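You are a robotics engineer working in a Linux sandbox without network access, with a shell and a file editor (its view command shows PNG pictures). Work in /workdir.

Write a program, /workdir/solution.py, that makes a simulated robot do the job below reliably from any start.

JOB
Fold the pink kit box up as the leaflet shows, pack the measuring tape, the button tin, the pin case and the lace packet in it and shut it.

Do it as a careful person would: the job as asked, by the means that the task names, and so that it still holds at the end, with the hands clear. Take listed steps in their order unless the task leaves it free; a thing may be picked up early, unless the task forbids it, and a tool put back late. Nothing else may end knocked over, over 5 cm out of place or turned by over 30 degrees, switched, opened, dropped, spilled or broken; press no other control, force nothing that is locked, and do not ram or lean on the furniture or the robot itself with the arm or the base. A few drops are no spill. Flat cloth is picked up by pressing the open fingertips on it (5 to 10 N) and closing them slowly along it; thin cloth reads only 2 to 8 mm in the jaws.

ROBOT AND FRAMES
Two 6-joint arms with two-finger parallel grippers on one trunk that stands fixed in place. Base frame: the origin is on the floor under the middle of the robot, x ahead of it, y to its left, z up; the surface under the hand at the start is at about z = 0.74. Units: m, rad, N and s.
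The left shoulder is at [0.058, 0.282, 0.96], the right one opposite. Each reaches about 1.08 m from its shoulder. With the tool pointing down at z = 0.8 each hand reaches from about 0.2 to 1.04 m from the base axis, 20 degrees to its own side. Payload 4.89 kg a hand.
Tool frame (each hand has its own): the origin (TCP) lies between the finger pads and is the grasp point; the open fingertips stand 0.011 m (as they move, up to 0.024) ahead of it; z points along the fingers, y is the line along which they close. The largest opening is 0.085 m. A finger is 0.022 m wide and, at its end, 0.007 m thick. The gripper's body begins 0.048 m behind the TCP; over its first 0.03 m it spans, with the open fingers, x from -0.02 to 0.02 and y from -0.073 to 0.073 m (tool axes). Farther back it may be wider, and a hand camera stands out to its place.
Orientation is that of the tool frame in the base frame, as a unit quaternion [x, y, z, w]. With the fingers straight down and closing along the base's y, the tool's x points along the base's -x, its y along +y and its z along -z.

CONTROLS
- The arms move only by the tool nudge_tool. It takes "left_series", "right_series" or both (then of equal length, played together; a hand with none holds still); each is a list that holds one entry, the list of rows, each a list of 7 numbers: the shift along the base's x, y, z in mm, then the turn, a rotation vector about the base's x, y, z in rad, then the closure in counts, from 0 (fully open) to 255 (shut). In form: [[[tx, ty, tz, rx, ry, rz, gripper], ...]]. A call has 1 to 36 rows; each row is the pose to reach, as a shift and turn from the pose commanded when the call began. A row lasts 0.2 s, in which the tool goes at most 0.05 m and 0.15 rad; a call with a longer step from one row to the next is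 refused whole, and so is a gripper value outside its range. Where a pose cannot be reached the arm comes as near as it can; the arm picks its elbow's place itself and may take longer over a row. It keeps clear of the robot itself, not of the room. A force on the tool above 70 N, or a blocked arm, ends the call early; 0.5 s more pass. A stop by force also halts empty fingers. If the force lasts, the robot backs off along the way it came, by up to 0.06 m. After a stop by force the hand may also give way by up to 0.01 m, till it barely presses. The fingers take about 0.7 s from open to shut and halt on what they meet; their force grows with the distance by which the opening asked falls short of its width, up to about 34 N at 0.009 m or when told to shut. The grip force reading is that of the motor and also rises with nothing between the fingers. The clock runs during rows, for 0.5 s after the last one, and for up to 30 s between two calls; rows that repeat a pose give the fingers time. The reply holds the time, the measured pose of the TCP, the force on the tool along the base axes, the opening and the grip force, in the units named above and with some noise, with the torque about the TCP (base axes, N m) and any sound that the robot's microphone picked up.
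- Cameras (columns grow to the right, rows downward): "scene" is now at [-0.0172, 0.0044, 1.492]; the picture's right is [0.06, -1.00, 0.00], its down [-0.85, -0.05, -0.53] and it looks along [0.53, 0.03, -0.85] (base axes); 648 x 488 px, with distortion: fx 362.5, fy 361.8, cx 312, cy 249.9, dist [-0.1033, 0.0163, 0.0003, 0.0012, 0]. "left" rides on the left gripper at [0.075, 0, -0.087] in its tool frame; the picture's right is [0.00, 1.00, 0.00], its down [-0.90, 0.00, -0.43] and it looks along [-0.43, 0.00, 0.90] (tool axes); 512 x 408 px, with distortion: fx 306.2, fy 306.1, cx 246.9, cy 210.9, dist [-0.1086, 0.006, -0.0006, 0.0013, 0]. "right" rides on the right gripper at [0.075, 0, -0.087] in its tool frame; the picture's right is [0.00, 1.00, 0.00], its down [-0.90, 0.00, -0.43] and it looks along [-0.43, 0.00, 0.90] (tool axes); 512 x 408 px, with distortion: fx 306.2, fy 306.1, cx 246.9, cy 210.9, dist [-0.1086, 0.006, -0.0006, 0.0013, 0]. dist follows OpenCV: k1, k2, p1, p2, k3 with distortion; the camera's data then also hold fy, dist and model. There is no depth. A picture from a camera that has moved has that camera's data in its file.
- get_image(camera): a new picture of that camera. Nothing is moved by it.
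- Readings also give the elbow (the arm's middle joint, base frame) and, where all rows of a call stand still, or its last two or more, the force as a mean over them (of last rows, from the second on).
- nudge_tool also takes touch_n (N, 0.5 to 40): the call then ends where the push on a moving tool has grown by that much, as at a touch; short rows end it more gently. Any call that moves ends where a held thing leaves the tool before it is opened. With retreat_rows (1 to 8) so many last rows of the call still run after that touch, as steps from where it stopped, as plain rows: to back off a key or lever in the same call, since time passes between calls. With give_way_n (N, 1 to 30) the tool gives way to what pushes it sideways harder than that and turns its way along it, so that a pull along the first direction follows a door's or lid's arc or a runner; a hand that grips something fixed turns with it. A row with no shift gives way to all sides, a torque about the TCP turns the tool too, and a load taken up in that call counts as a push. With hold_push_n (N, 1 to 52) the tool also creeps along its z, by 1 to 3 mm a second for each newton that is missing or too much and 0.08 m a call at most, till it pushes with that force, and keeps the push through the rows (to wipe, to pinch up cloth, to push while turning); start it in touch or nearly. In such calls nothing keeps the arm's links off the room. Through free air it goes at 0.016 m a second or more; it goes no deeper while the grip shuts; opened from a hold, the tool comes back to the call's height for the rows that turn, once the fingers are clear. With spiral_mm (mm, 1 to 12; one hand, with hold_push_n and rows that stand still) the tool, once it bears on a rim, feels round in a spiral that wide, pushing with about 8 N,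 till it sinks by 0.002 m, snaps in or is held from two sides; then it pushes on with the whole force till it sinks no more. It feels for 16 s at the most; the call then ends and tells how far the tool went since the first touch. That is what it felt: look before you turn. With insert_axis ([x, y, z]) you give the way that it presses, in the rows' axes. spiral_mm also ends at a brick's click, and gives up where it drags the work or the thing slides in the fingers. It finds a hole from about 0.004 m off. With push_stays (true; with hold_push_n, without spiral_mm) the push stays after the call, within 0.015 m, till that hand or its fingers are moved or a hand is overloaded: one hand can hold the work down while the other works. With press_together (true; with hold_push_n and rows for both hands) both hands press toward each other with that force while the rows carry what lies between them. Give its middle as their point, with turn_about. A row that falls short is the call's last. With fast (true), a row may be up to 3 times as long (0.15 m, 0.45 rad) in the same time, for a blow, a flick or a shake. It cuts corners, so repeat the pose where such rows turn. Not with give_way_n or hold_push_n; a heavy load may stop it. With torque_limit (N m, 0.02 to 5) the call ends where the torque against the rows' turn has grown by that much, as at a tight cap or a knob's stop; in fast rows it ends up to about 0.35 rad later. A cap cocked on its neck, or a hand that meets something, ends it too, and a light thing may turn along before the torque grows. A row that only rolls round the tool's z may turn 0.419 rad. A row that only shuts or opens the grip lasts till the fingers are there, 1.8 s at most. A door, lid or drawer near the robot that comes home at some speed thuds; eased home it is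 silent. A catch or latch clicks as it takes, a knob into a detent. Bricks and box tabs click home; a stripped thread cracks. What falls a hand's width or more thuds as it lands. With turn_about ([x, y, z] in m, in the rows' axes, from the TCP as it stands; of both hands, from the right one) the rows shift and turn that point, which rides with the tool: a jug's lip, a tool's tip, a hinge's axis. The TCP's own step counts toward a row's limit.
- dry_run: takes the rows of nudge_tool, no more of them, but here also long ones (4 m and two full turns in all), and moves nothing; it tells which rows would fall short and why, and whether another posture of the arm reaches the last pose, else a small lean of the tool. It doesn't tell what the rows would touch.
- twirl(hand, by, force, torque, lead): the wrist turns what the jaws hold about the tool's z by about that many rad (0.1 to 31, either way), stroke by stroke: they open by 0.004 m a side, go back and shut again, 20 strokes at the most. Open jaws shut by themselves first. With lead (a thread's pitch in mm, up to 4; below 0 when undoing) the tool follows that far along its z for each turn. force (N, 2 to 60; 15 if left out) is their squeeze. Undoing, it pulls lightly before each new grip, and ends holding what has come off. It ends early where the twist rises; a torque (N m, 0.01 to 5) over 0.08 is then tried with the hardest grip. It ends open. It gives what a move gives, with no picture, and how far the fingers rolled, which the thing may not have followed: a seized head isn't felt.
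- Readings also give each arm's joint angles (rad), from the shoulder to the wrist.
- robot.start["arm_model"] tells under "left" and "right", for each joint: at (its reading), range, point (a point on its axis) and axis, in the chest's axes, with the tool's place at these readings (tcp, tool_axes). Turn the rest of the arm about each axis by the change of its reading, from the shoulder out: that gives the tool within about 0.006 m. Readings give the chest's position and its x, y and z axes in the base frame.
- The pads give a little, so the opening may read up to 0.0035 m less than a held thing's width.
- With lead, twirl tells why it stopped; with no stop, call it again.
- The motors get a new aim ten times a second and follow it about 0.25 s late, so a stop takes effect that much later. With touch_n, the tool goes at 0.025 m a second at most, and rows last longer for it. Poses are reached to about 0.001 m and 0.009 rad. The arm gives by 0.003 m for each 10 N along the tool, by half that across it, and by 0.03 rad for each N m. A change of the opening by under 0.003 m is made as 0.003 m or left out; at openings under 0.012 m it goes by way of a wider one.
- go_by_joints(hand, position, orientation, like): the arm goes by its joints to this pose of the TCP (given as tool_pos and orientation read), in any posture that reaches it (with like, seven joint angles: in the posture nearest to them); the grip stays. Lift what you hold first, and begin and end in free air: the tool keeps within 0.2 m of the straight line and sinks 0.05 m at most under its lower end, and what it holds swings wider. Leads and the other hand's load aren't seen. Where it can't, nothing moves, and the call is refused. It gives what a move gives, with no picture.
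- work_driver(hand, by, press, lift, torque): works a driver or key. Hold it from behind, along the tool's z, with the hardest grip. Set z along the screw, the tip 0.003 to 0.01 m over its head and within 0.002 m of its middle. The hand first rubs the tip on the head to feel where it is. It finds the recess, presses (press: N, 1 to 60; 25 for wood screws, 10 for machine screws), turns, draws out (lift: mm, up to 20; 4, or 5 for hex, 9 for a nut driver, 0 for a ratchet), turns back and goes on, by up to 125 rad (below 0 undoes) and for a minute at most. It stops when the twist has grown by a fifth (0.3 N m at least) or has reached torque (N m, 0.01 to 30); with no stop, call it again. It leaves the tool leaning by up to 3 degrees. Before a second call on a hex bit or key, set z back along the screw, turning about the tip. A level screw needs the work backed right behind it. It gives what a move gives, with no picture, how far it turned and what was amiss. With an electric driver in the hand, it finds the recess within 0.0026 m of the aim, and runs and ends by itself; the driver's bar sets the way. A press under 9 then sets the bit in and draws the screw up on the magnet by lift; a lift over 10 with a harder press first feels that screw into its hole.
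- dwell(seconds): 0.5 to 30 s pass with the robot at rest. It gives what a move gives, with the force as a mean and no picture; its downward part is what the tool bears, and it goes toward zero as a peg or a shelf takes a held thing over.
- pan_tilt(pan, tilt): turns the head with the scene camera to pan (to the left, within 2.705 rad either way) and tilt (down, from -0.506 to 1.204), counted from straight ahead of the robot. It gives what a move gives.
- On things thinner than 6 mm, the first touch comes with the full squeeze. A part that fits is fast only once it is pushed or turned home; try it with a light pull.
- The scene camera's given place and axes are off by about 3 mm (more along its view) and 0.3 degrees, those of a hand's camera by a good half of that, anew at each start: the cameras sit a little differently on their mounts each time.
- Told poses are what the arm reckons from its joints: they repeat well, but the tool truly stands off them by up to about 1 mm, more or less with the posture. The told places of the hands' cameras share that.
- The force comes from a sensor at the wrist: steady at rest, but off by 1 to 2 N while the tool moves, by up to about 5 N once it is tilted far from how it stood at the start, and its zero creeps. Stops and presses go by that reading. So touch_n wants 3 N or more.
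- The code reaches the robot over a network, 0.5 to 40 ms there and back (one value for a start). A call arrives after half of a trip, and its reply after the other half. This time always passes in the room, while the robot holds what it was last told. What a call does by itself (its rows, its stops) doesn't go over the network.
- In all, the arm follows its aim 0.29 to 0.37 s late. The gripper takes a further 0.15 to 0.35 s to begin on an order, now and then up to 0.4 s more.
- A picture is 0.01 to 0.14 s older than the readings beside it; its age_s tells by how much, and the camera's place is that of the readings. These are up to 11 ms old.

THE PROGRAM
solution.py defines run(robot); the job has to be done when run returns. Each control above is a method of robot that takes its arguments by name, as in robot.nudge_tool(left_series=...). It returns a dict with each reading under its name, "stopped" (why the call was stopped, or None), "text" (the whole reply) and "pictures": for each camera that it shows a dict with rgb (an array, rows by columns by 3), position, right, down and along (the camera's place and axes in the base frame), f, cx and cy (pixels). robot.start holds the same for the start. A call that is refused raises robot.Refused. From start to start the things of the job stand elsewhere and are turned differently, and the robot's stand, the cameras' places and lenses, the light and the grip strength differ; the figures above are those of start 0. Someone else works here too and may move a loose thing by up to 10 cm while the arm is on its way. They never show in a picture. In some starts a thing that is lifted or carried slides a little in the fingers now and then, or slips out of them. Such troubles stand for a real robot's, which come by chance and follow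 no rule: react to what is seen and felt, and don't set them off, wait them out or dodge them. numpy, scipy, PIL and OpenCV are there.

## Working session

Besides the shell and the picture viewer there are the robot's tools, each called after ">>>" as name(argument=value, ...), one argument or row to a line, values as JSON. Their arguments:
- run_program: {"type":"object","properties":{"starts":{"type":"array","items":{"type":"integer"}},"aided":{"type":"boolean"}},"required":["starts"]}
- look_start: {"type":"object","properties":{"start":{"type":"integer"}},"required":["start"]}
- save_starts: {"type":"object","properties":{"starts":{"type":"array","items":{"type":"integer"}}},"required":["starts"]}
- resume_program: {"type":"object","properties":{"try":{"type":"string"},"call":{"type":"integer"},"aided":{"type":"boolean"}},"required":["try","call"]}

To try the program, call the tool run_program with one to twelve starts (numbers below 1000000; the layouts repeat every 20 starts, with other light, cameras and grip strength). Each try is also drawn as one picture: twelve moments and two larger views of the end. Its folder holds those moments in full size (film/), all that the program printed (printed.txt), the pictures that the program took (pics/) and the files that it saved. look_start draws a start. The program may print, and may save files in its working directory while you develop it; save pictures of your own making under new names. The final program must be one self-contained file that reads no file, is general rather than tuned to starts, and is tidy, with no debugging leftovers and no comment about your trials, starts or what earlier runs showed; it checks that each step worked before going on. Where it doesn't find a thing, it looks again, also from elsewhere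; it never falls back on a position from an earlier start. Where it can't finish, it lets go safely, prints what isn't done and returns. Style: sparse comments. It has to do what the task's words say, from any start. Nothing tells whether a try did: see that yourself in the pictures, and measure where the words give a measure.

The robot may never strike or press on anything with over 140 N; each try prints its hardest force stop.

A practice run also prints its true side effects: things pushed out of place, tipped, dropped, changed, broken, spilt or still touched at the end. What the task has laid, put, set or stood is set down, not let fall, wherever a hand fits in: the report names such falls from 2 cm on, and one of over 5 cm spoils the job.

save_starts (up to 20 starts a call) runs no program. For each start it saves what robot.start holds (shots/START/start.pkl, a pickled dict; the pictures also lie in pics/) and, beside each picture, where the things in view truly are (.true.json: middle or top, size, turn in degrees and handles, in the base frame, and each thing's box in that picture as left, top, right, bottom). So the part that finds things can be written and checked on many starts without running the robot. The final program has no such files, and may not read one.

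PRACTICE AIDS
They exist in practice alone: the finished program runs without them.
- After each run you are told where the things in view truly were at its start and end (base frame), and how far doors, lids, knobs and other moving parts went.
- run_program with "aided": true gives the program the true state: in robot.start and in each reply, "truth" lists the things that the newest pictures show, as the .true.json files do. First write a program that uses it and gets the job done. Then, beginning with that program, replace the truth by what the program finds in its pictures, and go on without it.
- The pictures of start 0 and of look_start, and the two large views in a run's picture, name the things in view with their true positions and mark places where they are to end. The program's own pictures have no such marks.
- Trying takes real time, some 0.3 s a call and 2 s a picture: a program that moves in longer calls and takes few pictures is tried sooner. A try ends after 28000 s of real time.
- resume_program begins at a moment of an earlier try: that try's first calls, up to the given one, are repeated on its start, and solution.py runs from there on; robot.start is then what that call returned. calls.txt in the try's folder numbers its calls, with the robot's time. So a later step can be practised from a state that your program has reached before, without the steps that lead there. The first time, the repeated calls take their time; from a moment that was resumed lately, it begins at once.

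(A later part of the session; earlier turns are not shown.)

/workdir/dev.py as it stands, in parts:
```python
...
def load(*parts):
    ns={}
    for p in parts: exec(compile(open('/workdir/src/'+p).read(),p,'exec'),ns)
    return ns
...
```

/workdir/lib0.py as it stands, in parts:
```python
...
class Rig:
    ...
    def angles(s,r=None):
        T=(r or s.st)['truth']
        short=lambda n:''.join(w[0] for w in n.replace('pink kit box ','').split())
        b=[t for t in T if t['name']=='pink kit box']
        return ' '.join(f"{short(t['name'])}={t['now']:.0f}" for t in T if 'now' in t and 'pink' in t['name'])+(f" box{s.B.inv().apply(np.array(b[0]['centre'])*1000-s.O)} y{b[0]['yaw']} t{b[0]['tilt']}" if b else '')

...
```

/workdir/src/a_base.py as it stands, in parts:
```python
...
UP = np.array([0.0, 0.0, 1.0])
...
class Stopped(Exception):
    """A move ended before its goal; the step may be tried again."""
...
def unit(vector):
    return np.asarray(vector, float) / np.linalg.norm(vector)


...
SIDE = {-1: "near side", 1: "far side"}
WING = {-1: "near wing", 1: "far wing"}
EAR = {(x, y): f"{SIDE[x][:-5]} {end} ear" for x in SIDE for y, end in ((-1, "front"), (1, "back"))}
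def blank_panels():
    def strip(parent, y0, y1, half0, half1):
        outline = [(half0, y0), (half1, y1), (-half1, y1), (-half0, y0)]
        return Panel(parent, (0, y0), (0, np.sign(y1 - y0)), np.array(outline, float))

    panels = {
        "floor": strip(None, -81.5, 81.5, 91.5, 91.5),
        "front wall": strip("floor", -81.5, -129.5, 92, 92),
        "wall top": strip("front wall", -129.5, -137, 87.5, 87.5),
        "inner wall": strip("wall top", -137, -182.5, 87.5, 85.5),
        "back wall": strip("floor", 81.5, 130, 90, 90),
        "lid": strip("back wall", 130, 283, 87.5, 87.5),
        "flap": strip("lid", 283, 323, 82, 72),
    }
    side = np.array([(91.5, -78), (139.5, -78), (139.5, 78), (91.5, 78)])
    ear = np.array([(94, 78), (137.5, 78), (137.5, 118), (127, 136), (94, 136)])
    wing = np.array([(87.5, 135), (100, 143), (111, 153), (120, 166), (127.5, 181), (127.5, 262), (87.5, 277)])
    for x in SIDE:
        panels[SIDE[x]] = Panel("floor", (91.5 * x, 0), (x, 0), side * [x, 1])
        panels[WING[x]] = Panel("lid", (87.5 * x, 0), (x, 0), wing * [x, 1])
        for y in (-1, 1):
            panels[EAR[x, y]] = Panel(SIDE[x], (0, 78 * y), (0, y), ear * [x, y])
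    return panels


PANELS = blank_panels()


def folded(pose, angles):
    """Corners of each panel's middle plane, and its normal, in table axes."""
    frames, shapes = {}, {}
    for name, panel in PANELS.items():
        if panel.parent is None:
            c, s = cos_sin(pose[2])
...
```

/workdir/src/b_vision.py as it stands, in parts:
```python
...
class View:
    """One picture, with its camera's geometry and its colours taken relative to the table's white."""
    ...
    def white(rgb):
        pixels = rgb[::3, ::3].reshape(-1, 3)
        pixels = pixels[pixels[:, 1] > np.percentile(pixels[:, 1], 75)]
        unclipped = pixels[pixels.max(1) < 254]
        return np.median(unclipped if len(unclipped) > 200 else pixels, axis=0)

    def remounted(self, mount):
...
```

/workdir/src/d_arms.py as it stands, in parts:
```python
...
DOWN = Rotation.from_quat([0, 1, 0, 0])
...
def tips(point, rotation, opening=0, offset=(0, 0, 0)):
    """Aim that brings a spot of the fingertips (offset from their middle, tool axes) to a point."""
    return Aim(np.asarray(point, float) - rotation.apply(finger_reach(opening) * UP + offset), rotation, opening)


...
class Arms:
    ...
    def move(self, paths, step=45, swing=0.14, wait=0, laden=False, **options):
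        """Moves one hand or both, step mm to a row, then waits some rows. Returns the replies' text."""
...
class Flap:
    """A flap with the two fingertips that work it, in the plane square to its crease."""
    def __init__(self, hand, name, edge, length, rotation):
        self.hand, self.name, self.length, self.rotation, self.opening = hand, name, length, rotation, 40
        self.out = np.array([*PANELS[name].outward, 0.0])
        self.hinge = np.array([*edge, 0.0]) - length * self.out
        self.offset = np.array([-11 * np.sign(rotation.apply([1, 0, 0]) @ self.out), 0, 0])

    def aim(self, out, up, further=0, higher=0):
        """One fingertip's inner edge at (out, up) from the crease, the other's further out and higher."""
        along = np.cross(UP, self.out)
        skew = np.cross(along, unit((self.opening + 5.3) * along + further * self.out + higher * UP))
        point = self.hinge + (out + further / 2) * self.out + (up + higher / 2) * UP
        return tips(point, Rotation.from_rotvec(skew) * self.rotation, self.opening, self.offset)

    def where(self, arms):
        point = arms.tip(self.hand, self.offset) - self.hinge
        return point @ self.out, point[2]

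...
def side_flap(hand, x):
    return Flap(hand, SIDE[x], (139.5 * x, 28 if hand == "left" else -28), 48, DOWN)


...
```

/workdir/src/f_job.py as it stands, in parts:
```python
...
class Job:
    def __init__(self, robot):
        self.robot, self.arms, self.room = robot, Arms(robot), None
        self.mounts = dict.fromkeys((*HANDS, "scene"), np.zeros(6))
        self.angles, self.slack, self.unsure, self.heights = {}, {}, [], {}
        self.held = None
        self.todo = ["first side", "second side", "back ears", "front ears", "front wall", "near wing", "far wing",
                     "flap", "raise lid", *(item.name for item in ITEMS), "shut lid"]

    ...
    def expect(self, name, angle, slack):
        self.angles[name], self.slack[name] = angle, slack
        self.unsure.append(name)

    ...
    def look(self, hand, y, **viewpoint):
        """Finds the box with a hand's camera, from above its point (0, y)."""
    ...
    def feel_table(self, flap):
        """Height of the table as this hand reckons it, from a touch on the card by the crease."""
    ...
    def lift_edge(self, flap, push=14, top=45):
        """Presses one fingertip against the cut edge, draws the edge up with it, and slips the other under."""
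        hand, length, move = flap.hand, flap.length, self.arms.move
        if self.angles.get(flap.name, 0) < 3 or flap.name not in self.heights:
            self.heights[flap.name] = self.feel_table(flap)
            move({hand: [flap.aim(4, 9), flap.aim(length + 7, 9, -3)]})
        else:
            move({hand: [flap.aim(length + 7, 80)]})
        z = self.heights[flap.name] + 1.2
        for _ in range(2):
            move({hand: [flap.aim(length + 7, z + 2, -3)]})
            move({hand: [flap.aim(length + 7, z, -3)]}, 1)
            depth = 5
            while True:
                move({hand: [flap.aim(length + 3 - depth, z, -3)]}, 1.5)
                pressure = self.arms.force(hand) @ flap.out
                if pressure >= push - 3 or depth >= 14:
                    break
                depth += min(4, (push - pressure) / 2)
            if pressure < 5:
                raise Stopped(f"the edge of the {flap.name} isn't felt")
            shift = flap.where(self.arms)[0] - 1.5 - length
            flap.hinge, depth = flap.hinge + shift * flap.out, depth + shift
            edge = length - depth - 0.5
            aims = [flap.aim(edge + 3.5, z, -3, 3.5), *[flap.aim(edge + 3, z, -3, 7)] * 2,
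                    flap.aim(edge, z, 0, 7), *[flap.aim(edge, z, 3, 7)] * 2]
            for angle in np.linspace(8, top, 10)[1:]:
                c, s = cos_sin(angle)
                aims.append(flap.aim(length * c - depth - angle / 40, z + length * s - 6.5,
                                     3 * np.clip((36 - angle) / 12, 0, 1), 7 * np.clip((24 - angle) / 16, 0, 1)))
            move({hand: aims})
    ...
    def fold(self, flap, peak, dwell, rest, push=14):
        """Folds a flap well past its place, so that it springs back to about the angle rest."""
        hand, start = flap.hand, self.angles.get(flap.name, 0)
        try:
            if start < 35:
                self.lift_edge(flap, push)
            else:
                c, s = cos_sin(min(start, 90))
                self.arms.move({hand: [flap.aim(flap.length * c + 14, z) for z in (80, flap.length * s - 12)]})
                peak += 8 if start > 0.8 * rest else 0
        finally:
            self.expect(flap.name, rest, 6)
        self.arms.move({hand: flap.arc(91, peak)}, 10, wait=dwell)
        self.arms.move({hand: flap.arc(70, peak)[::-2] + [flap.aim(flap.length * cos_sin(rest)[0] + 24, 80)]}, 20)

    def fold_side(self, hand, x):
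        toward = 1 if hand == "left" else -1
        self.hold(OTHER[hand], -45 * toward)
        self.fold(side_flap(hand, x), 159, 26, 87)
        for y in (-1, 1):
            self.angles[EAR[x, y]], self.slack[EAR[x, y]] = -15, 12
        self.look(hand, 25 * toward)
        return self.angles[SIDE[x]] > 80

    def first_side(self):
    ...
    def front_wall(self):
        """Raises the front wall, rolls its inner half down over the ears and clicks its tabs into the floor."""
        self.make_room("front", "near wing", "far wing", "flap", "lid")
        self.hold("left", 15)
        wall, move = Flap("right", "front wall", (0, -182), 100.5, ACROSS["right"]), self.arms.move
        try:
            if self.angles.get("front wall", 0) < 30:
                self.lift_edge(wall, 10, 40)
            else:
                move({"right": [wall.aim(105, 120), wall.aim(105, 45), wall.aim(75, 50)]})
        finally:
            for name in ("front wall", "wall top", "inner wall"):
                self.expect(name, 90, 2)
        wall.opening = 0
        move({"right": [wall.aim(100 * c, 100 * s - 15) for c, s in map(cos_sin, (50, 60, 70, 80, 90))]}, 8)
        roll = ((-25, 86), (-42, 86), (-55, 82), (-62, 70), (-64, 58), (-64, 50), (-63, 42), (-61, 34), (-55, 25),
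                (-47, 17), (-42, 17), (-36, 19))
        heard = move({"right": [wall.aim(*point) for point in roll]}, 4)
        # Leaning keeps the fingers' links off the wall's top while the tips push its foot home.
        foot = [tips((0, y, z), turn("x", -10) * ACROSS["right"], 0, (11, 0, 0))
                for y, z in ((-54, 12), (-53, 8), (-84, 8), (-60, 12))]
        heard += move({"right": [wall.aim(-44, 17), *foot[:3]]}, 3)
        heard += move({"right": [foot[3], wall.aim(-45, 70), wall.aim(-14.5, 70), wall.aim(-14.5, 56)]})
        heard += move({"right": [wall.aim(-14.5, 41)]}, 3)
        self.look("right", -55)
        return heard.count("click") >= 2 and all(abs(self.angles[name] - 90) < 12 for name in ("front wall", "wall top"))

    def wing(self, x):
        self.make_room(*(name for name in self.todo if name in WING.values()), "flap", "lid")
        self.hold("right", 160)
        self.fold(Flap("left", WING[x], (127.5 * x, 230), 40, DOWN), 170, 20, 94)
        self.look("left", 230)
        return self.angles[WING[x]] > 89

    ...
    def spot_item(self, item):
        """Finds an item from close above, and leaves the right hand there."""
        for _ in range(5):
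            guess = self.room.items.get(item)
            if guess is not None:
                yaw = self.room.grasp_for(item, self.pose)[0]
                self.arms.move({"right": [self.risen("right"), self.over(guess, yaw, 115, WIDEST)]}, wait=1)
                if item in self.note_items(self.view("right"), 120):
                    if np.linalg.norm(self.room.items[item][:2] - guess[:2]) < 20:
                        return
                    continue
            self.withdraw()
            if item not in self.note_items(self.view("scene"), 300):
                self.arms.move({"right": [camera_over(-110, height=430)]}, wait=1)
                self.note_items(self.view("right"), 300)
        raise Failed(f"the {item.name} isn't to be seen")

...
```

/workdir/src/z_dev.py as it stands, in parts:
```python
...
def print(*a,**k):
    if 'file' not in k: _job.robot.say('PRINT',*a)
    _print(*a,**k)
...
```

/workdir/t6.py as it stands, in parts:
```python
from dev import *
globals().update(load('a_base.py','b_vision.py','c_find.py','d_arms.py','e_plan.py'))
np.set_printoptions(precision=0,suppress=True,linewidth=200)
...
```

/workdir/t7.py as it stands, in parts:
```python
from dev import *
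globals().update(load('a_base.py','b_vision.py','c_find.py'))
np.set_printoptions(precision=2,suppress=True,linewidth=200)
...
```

View /tmp/a.png

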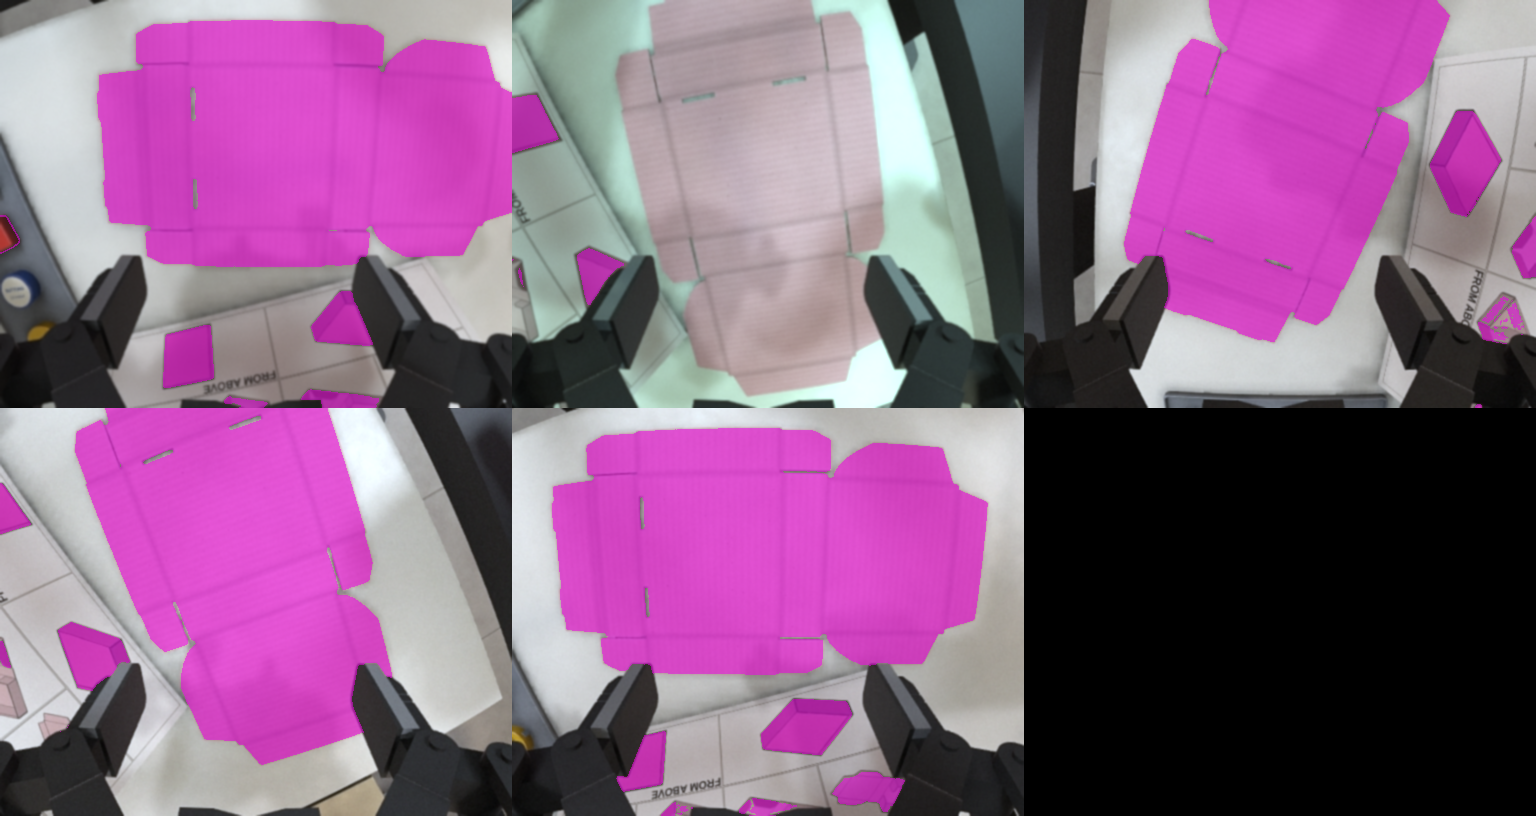

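```bash
cd /workdir && cat > ed.py <<'E'
def sub(f,a,b,n=1):
    p='/workdir/src/'+f; s=open(p).read()
    assert s.count(a)>=1,(f,a)
    assert n==0 or s.count(a)==n,(f,a,s.count(a))
    open(p,'w').write(s.replace(a,b))
E
python - <<'E'
from ed import sub
sub('b_vision.py','''        pixels = pixels[pixels[:, 1] > np.percentile(pixels[:, 1], 75)]
        unclipped = pixels[pixels.max(1) < 254]
        return np.median(unclipped if len(unclipped) > 200 else pixels, axis=0)
''','''        pixels = pixels[(pixels.max(1) < 256) & (pixels[:, 1] > np.percentile(pixels[:, 1], 40))]
        tint = np.log(pixels[:, 0] / pixels[:, 1])
        pixels = pixels[tint < np.percentile(tint[pixels[:, 1] > np.percentile(pixels[:, 1], 80)], 40) + 0.08]
        return np.median(pixels[pixels[:, 1] > np.percentile(pixels[:, 1], 50)], axis=0)
''')
sub('d_arms.py','''        along = np.cross(UP, self.out)
        skew = np.cross(along, unit((self.opening + 5.3) * along + further * self.out + higher * UP))
''','''        skew = np.cross(self.along, unit((self.opening + 5.3) * self.along + further * self.out + higher * UP))
''')
sub('d_arms.py','''        self.hinge = np.array([*edge, 0.0]) - length * self.out
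''','''        self.along = np.array([-self.out[1], abs(self.out[0]), 0])
        self.hinge = np.array([*edge, 0.0]) - length * self.out
''')
sub('f_job.py','''        if self.angles.get(flap.name, 0) < 3 or flap.name not in self.heights:
            self.heights[flap.name] = self.feel_table(flap)
            move({hand: [flap.aim(4, 9), flap.aim(length + 7, 9, -3)]})
        else:
            move({hand: [flap.aim(length + 7, 80)]})
''','''        if flap.name in self.heights:
            self.heights[flap.name] -= 0.3
            move({hand: [flap.aim(length + 7, 80)]})
        else:
            self.heights[flap.name] = self.feel_table(flap)
            move({hand: [flap.aim(4, 9), flap.aim(length + 7, 9, -3)]})
''')
sub('f_job.py','''            if pressure < 5:
                raise Stopped(f"the edge of the {flap.name} isn't felt")
            shift = flap.where(self.arms)[0] - 1.5 - length
''','''            if pressure < 5:
                return
            shift = np.clip(flap.where(self.arms)[0] - 1.5 - length, -4, 4)
''')
sub('f_job.py','''            if start < 35:
''','''            if start < 60:
''')
sub('f_job.py','''        self.fold(side_flap(hand, x), 159, 26, 87)
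        for y in (-1, 1):
            self.angles[EAR[x, y]], self.slack[EAR[x, y]] = -15, 12
        self.look(hand, 25 * toward)
        return self.angles[SIDE[x]] > 80
''','''        for y in (-1, 1):
            self.angles[EAR[x, y]], self.slack[EAR[x, y]] = -12, 12
        if self.angles.get(SIDE[x], 0) <= 80:
            self.fold(side_flap(hand, x), 156, 28, 86)
            self.look(hand, 25 * toward)
        if self.angles[SIDE[x]] > 96:
            # The ears can wedge the side where it was bent to.
            self.arms.move({hand: [tips((30 * x, 28 * toward, z), DOWN) for z in (90, 22)]})
            self.expect(SIDE[x], 86, 6)
            self.arms.move({hand: [tips((78 * x, 28 * toward, 22), DOWN)]}, 8)
            self.look(hand, 25 * toward)
        return 80 < self.angles[SIDE[x]] <= 96
''')
sub('f_job.py','''        self.look("right", -55)
        return heard.count("click") >= 2 and all(abs(self.angles[name] - 90) < 12 for name in ("front wall", "wall top"))
''','''        self.clicks += heard.count("click")
        self.look("right", -55)
        if self.clicks < 2 and self.tries < 3 or abs(self.angles["front wall"] - 90) > 8:
            return False
        for name in ("front wall", "wall top", "inner wall", EAR[-1, -1], EAR[1, -1]):
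            self.angles[name] = 89.5
            del self.slack[name]
        return True
''')
sub('f_job.py','''        self.held = None
        self.todo''','''        self.held, self.clicks, self.tries = None, 0, 0
        self.todo''')
sub('f_job.py','''        for _ in range(5):
            try:
                if stopped:''','''        for self.tries in range(1, 6):
            try:
                if stopped:''')
sub('f_job.py','''        self.fold(Flap("left", WING[x], (127.5 * x, 230), 40, DOWN), 170, 20, 94)
        self.look("left", 230)
''','''        if self.angles.get(WING[x], 0) <= 89:
            self.fold(Flap("left", WING[x], (127.5 * x, 230), 40, DOWN), 170, 20, 95)
            self.look("left", 230)
''')
E
cat > t8.py <<'E'
from dev import *
globals().update(load('a_base.py','b_vision.py','c_find.py'))
np.set_printoptions(precision=2,suppress=True,linewidth=200)
for run in ('047_start13','047_start3'):
    W={}
    for f in sorted(glob.glob(f'runs/{run}/v*.pkl')):
        pic,T=pickle.load(open(f,'rb')); cam=glob.glob(f'runs/{run}/pics/{f[-7:-4]}_*.png')[0].split('_')[-1]
        w=View.white(cv2.GaussianBlur(pic['rgb'].astype(np.float32),(0,0),.7)+4); W.setdefault(cam,[]).append([np.log(w[0]/w[1]),np.log(w[2]/w[1]),w[1]])
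    for c,w in W.items(): print(run,c,np.percentile(w,[0,50,100],axis=0).T.ravel())
E
python t8.py; python t3.py | cut -c1-150 | head -20; python t7.py | head -6
```

```text
0 leaf [-4.  4. -1.] tray [0. 3. 0.] edge [236.   0.   0.] [-1.  2.  1.] 0.90 [-1.  2. -4.] 0.74 [-1.  3.] 0.52 [0. 2.] 0.86 0.8
1 leaf [ 0.  1. -0.] tray [1. 1. 1.] edge [244.   0.   0.] [ 5. -1.  0.] 0.87 [ 3. -2. -1.] 0.78 [ 1. -0.] 0.42 [ 3. -2.] 0.85 0.6
2 leaf [-3.  3. -1.] tray [-2.  3.  0.] edge [196.   0.  -0.] [1. 1. 1.] 0.91 [-0.  0.  0.] 0.74 [-2.  2.] 0.42 [-0.  1.] 0.77 0.6
3 leaf [ 1. -1. -0.] tray [-0.  0.  1.] edge [284.   0.   0.] [ 3. -2.  0.] 0.91 [ 3. -1.  1.] 0.78 [2. 0.] 0.53 [3. 0.] 0.79 0.6
4 leaf [-3.  3. -1.] tray True edge [196.   0.  -1.] [ 0.  2. -1.] 0.88 [-1.  2. -4.] 0.76 [-2.  3.] 0.35 [-1.  3.] 0.77 0.6
5 leaf [-2.  4. -0.] tray True edge [200.   0.   0.] [ 3. -1.  1.] 0.90 [ 2. -0.  4.] 0.76 [ 1. -0.] 0.50 [ 3. -0.] 0.80 0.6
6 leaf True tray [-2.  2.  0.] edge [280.   0.   0.] [ 2. -0.  1.] 0.88 [1. 2. 4.] 0.77 [-0.  2.] 0.44 [2. 1.] 0.81 0.6
7 leaf [-1.  5. -0.] tray [-1.  1.  0.] edge [236.   0.   0.] [ 2.  0. -1.] 0.88 [2. 1. 0.] 0.75 [-0.  1.] 0.46 [3. 1.] 0.78 0.6
8 leaf [ 1.  4. -0.] tray True edge [192.   0.   2.] [ 4. -2. -1.] 0.91 [ 2. -2.  2.] 0.78 [-0. -2.] 0.45 [ 2. -2.] 0.86 0.6
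9 leaf [-0.  5. -1.] tray True edge [292.   0.   0.] [ 4. -2.  1.] 0.91 [ 2. -2.  2.] 0.74 [ 1. -1.] 0.49 [ 2. -2.] 0.84 0.6
10 leaf [-3.  2. -1.] tray True edge [240.   0.   0.] [-0.  3. -2.] 0.91 [-1.  2. -1.] 0.74 [-3.  2.] 0.50 [-2.  2.] 0.77 0.6
11 leaf [ 2.  5. -1.] tray True edge [292.   0.   0.] [ 2. -2.  2.] 0.85 [ 3. -2. -3.] 0.74 [ 0. -2.] 0.35 [ 3. -3.] 0.82 0.6
12 leaf [ 3.  5. -1.] tray [-1. -1.  1.] edge [204.   0.  -0.] [ 1. -3.  0.] 0.89 [ 2. -2.  1.] 0.74 [ 1. -1.] 0.46 [ 4. -2.] 0.82 0.6
13 leaf [-3.  3. -0.] tray [1. 1. 0.] edge [192.   0.   0.] [ 4. -0.  1.] 0.91 [ 3. -0.  4.] 0.77 [3. 2.] 0.50 [5. 2.] 0.81 0.6
14 leaf [ 4.  6. -0.] tray [ 2. -0. -1.] edge [328.   0.   1.] [ 5. -2.  0.] 0.90 [ 5. -1. -3.] 0.75 [ 3. -0.] 0.51 [ 7. -0.] 0.75 0.6
15 leaf True tray [-0. -0.  0.] edge [340.   0.   0.] [4. 1. 1.] 0.89 [ 3.  1. -2.] 0.75 [ 1. -0.] 0.44 [ 3. -1.] 0.81 0.6
16 leaf [ 1. -1. -1.] tray [-3. -1. -1.] edge [324.   0.   1.] [-1. -2. -2.] 0.89 [-0. -2.  1.] 0.77 [-2. -2.] 0.50 [-0. -2.] 0.80 0.6
17 leaf [ 5.  4. -0.] tray [ 4. -5. -1.] edge [240.   0.   0.] [ 8. -3.  0.] 0.89 [ 7. -4. -3.] 0.75 [ 2. -3.] 0.45 [ 4. -4.] 0.85 0.6
18 leaf [-1. -0. -1.] tray True edge [288.   0.   0.] [ 2. -1.  1.] 0.90 [ 1. -0.  2.] 0.73 [-1.  1.] 0.33 [ 2. -0.] 0.78 0.6
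19 leaf [-0.  8. -1.] tray [ 2.  2. -1.] edge [196.   0.   0.] [5. 1. 0.] 0.91 [ 3.  0. -7.] 0.73 [3. 1.] 0.48 [4. 0.] 0.86 0.6
right [ 0.23 -1.99 -0.54] 197
right [-1.27 -2.27 -0.38] 195
left [-0.14 -1.64 -0.49] 163
left [-0.98 -0.65 -0.49] 168
left [-0.65  0.16 -0.52] 214
{'left': array([ 0.01,  0.34,  0.54, -0.  ,  0.  ,  0.  ]), 'right': array([-0.36, -0.04, -1.61, -0.  , -0.  ,  0.  ])}Traceback (most recent call last):
  File "/workdir/t8.py", line 7, in <module>
    pic,T=pickle.load(open(f,'rb')); cam=glob.glob(f'runs/{run}/pics/{f[-7:-4]}_*.png')[0].split('_')[-1]
                                         ~~~~~~~~~~~~~~~~~~~~~~~~~~~~~~~~~~~~~~~~~~~~~~^^^
IndexError: list index out of range
```

```bash
cd /workdir && ls && wc -l src/*.py && cat build.py && cat src/a_base.py
```

```text
build.py
dev.py
e.py
e_front.py
e_shut.py
e_sides.py
e_tab.py
e_wings.py
ed.py
lay.py
layouts.pkl
lib0.py
pics
runs
shots
solution.py
src
start0
t1.py
t2.py
t3.py
t4.py
t5.py
t6.py
t7.py
t8.py
tools.py
  119 src/a_base.py
  192 src/b_vision.py
  103 src/c_find.py
  193 src/d_arms.py
  124 src/e_plan.py
  503 src/f_job.py
   74 src/z_dev.py
 1308 total
import sys,glob,base64,pickle
# usage: build.py final | dev [state.pkl|-] [until]
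src=''.join(open(f).read() for f in sorted(glob.glob('/workdir/src/[a-f]_*.py')))
if sys.argv[1]=='dev':
    res=None
    if len(sys.argv)>2 and sys.argv[2]!='-':
        raw=open(sys.argv[2],'rb').read(); res=base64.b64encode(raw).decode(); print('resume at call',pickle.loads(raw)['n'])
    src+=f"\n_RESUME={res!r}\n_UNTIL={(sys.argv[3] if len(sys.argv)>3 else None)!r}\n_SAVE=True\n"+open('/workdir/src/z_dev.py').read()
open('/workdir/solution.py','w').write(src); compile(src,'s','exec')
"""Folds the pink kit box as the leaflet shows, packs the four notions and shuts the lid.

Lengths are in mm and angles in degrees. Heights count from the table top. The box frame has its
origin in the middle of the box's floor, y toward the lid and x across.
"""
import copy
import re
from collections import namedtuple
from functools import partial

import cv2
import numpy as np
from scipy.optimize import least_squares
from scipy.spatial import ConvexHull
from scipy.spatial.transform import Rotation

TABLE = np.array([0.0, 0.0, 740.0])
UP = np.array([0.0, 0.0, 1.0])
CARD = 3.0
HANDS = ("left", "right")
OTHER = {"left": "right", "right": "left"}


class Failed(Exception):
    """A step can't be finished."""


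class Stopped(Exception):
    """A move ended before its goal; the step may be tried again."""


def turn(axis, angle):
    return Rotation.from_euler(axis, angle, degrees=True)


def cos_sin(angle):
    return np.cos(np.radians(angle)), np.sin(np.radians(angle))


def unit(vector):
    return np.asarray(vector, float) / np.linalg.norm(vector)


def placed(pose, points):
    """Table x, y of points given in the frame of pose (x, y, yaw); pose may be an array of poses."""
    pose, points = np.asarray(pose, float)[..., None, :], np.asarray(points, float)
    c, s = cos_sin(pose[..., 2])
    return np.stack([pose[..., 0] + c * points[..., 0] - s * points[..., 1],
                     pose[..., 1] + s * points[..., 0] + c * points[..., 1]], -1)


def relative(pose, points):
    """Inverse of placed, for one pose."""
    c, s = cos_sin(pose[2])
    return (np.asarray(points, float)[..., :2] - pose[:2]) @ np.array([[c, -s], [s, c]])


def rectangle(width, length):
    return np.array([(1, 1), (-1, 1), (-1, -1), (1, -1)]) * [width / 2, length / 2]


def wrapped(angle, period=360):
    return (angle + period / 2) % period - period / 2


# ---------------------------------------------------------------- the blank

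Panel = namedtuple("Panel", "parent hinge outward outline")
SIDE = {-1: "near side", 1: "far side"}
WING = {-1: "near wing", 1: "far wing"}
EAR = {(x, y): f"{SIDE[x][:-5]} {end} ear" for x in SIDE for y, end in ((-1, "front"), (1, "back"))}


def blank_panels():
    def strip(parent, y0, y1, half0, half1):
        outline = [(half0, y0), (half1, y1), (-half1, y1), (-half0, y0)]
        return Panel(parent, (0, y0), (0, np.sign(y1 - y0)), np.array(outline, float))

    panels = {
        "floor": strip(None, -81.5, 81.5, 91.5, 91.5),
        "front wall": strip("floor", -81.5, -129.5, 92, 92),
        "wall top": strip("front wall", -129.5, -137, 87.5, 87.5),
        "inner wall": strip("wall top", -137, -182.5, 87.5, 85.5),
        "back wall": strip("floor", 81.5, 130, 90, 90),
        "lid": strip("back wall", 130, 283, 87.5, 87.5),
        "flap": strip("lid", 283, 323, 82, 72),
    }
    side = np.array([(91.5, -78), (139.5, -78), (139.5, 78), (91.5, 78)])
    ear = np.array([(94, 78), (137.5, 78), (137.5, 118), (127, 136), (94, 136)])
    wing = np.array([(87.5, 135), (100, 143), (111, 153), (120, 166), (127.5, 181), (127.5, 262), (87.5, 277)])
    for x in SIDE:
        panels[SIDE[x]] = Panel("floor", (91.5 * x, 0), (x, 0), side * [x, 1])
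        panels[WING[x]] = Panel("lid", (87.5 * x, 0), (x, 0), wing * [x, 1])
        for y in (-1, 1):
            panels[EAR[x, y]] = Panel(SIDE[x], (0, 78 * y), (0, y), ear * [x, y])
    return panels


PANELS = blank_panels()


def folded(pose, angles):
    """Corners of each panel's middle plane, and its normal, in table axes."""
    frames, shapes = {}, {}
    for name, panel in PANELS.items():
        if panel.parent is None:
            c, s = cos_sin(pose[2])
            frames[name] = np.array([[c, -s, 0], [s, c, 0], [0, 0, 1]]), np.array([pose[0], pose[1], CARD / 2])
        else:
            axes, origin = frames[panel.parent]
            hinge = np.array([*panel.hinge, 0.0])
            axis = np.array([panel.outward[1], -panel.outward[0], 0.0])
            fold = cv2.Rodrigues(axis * np.radians(angles.get(name, 0)))[0]
            frames[name] = axes @ fold, origin + axes @ (hinge - fold @ hinge)
        axes, origin = frames[name]
        shapes[name] = panel.outline @ axes[:, :2].T + origin, axes[:, 2]
    return shapes
```

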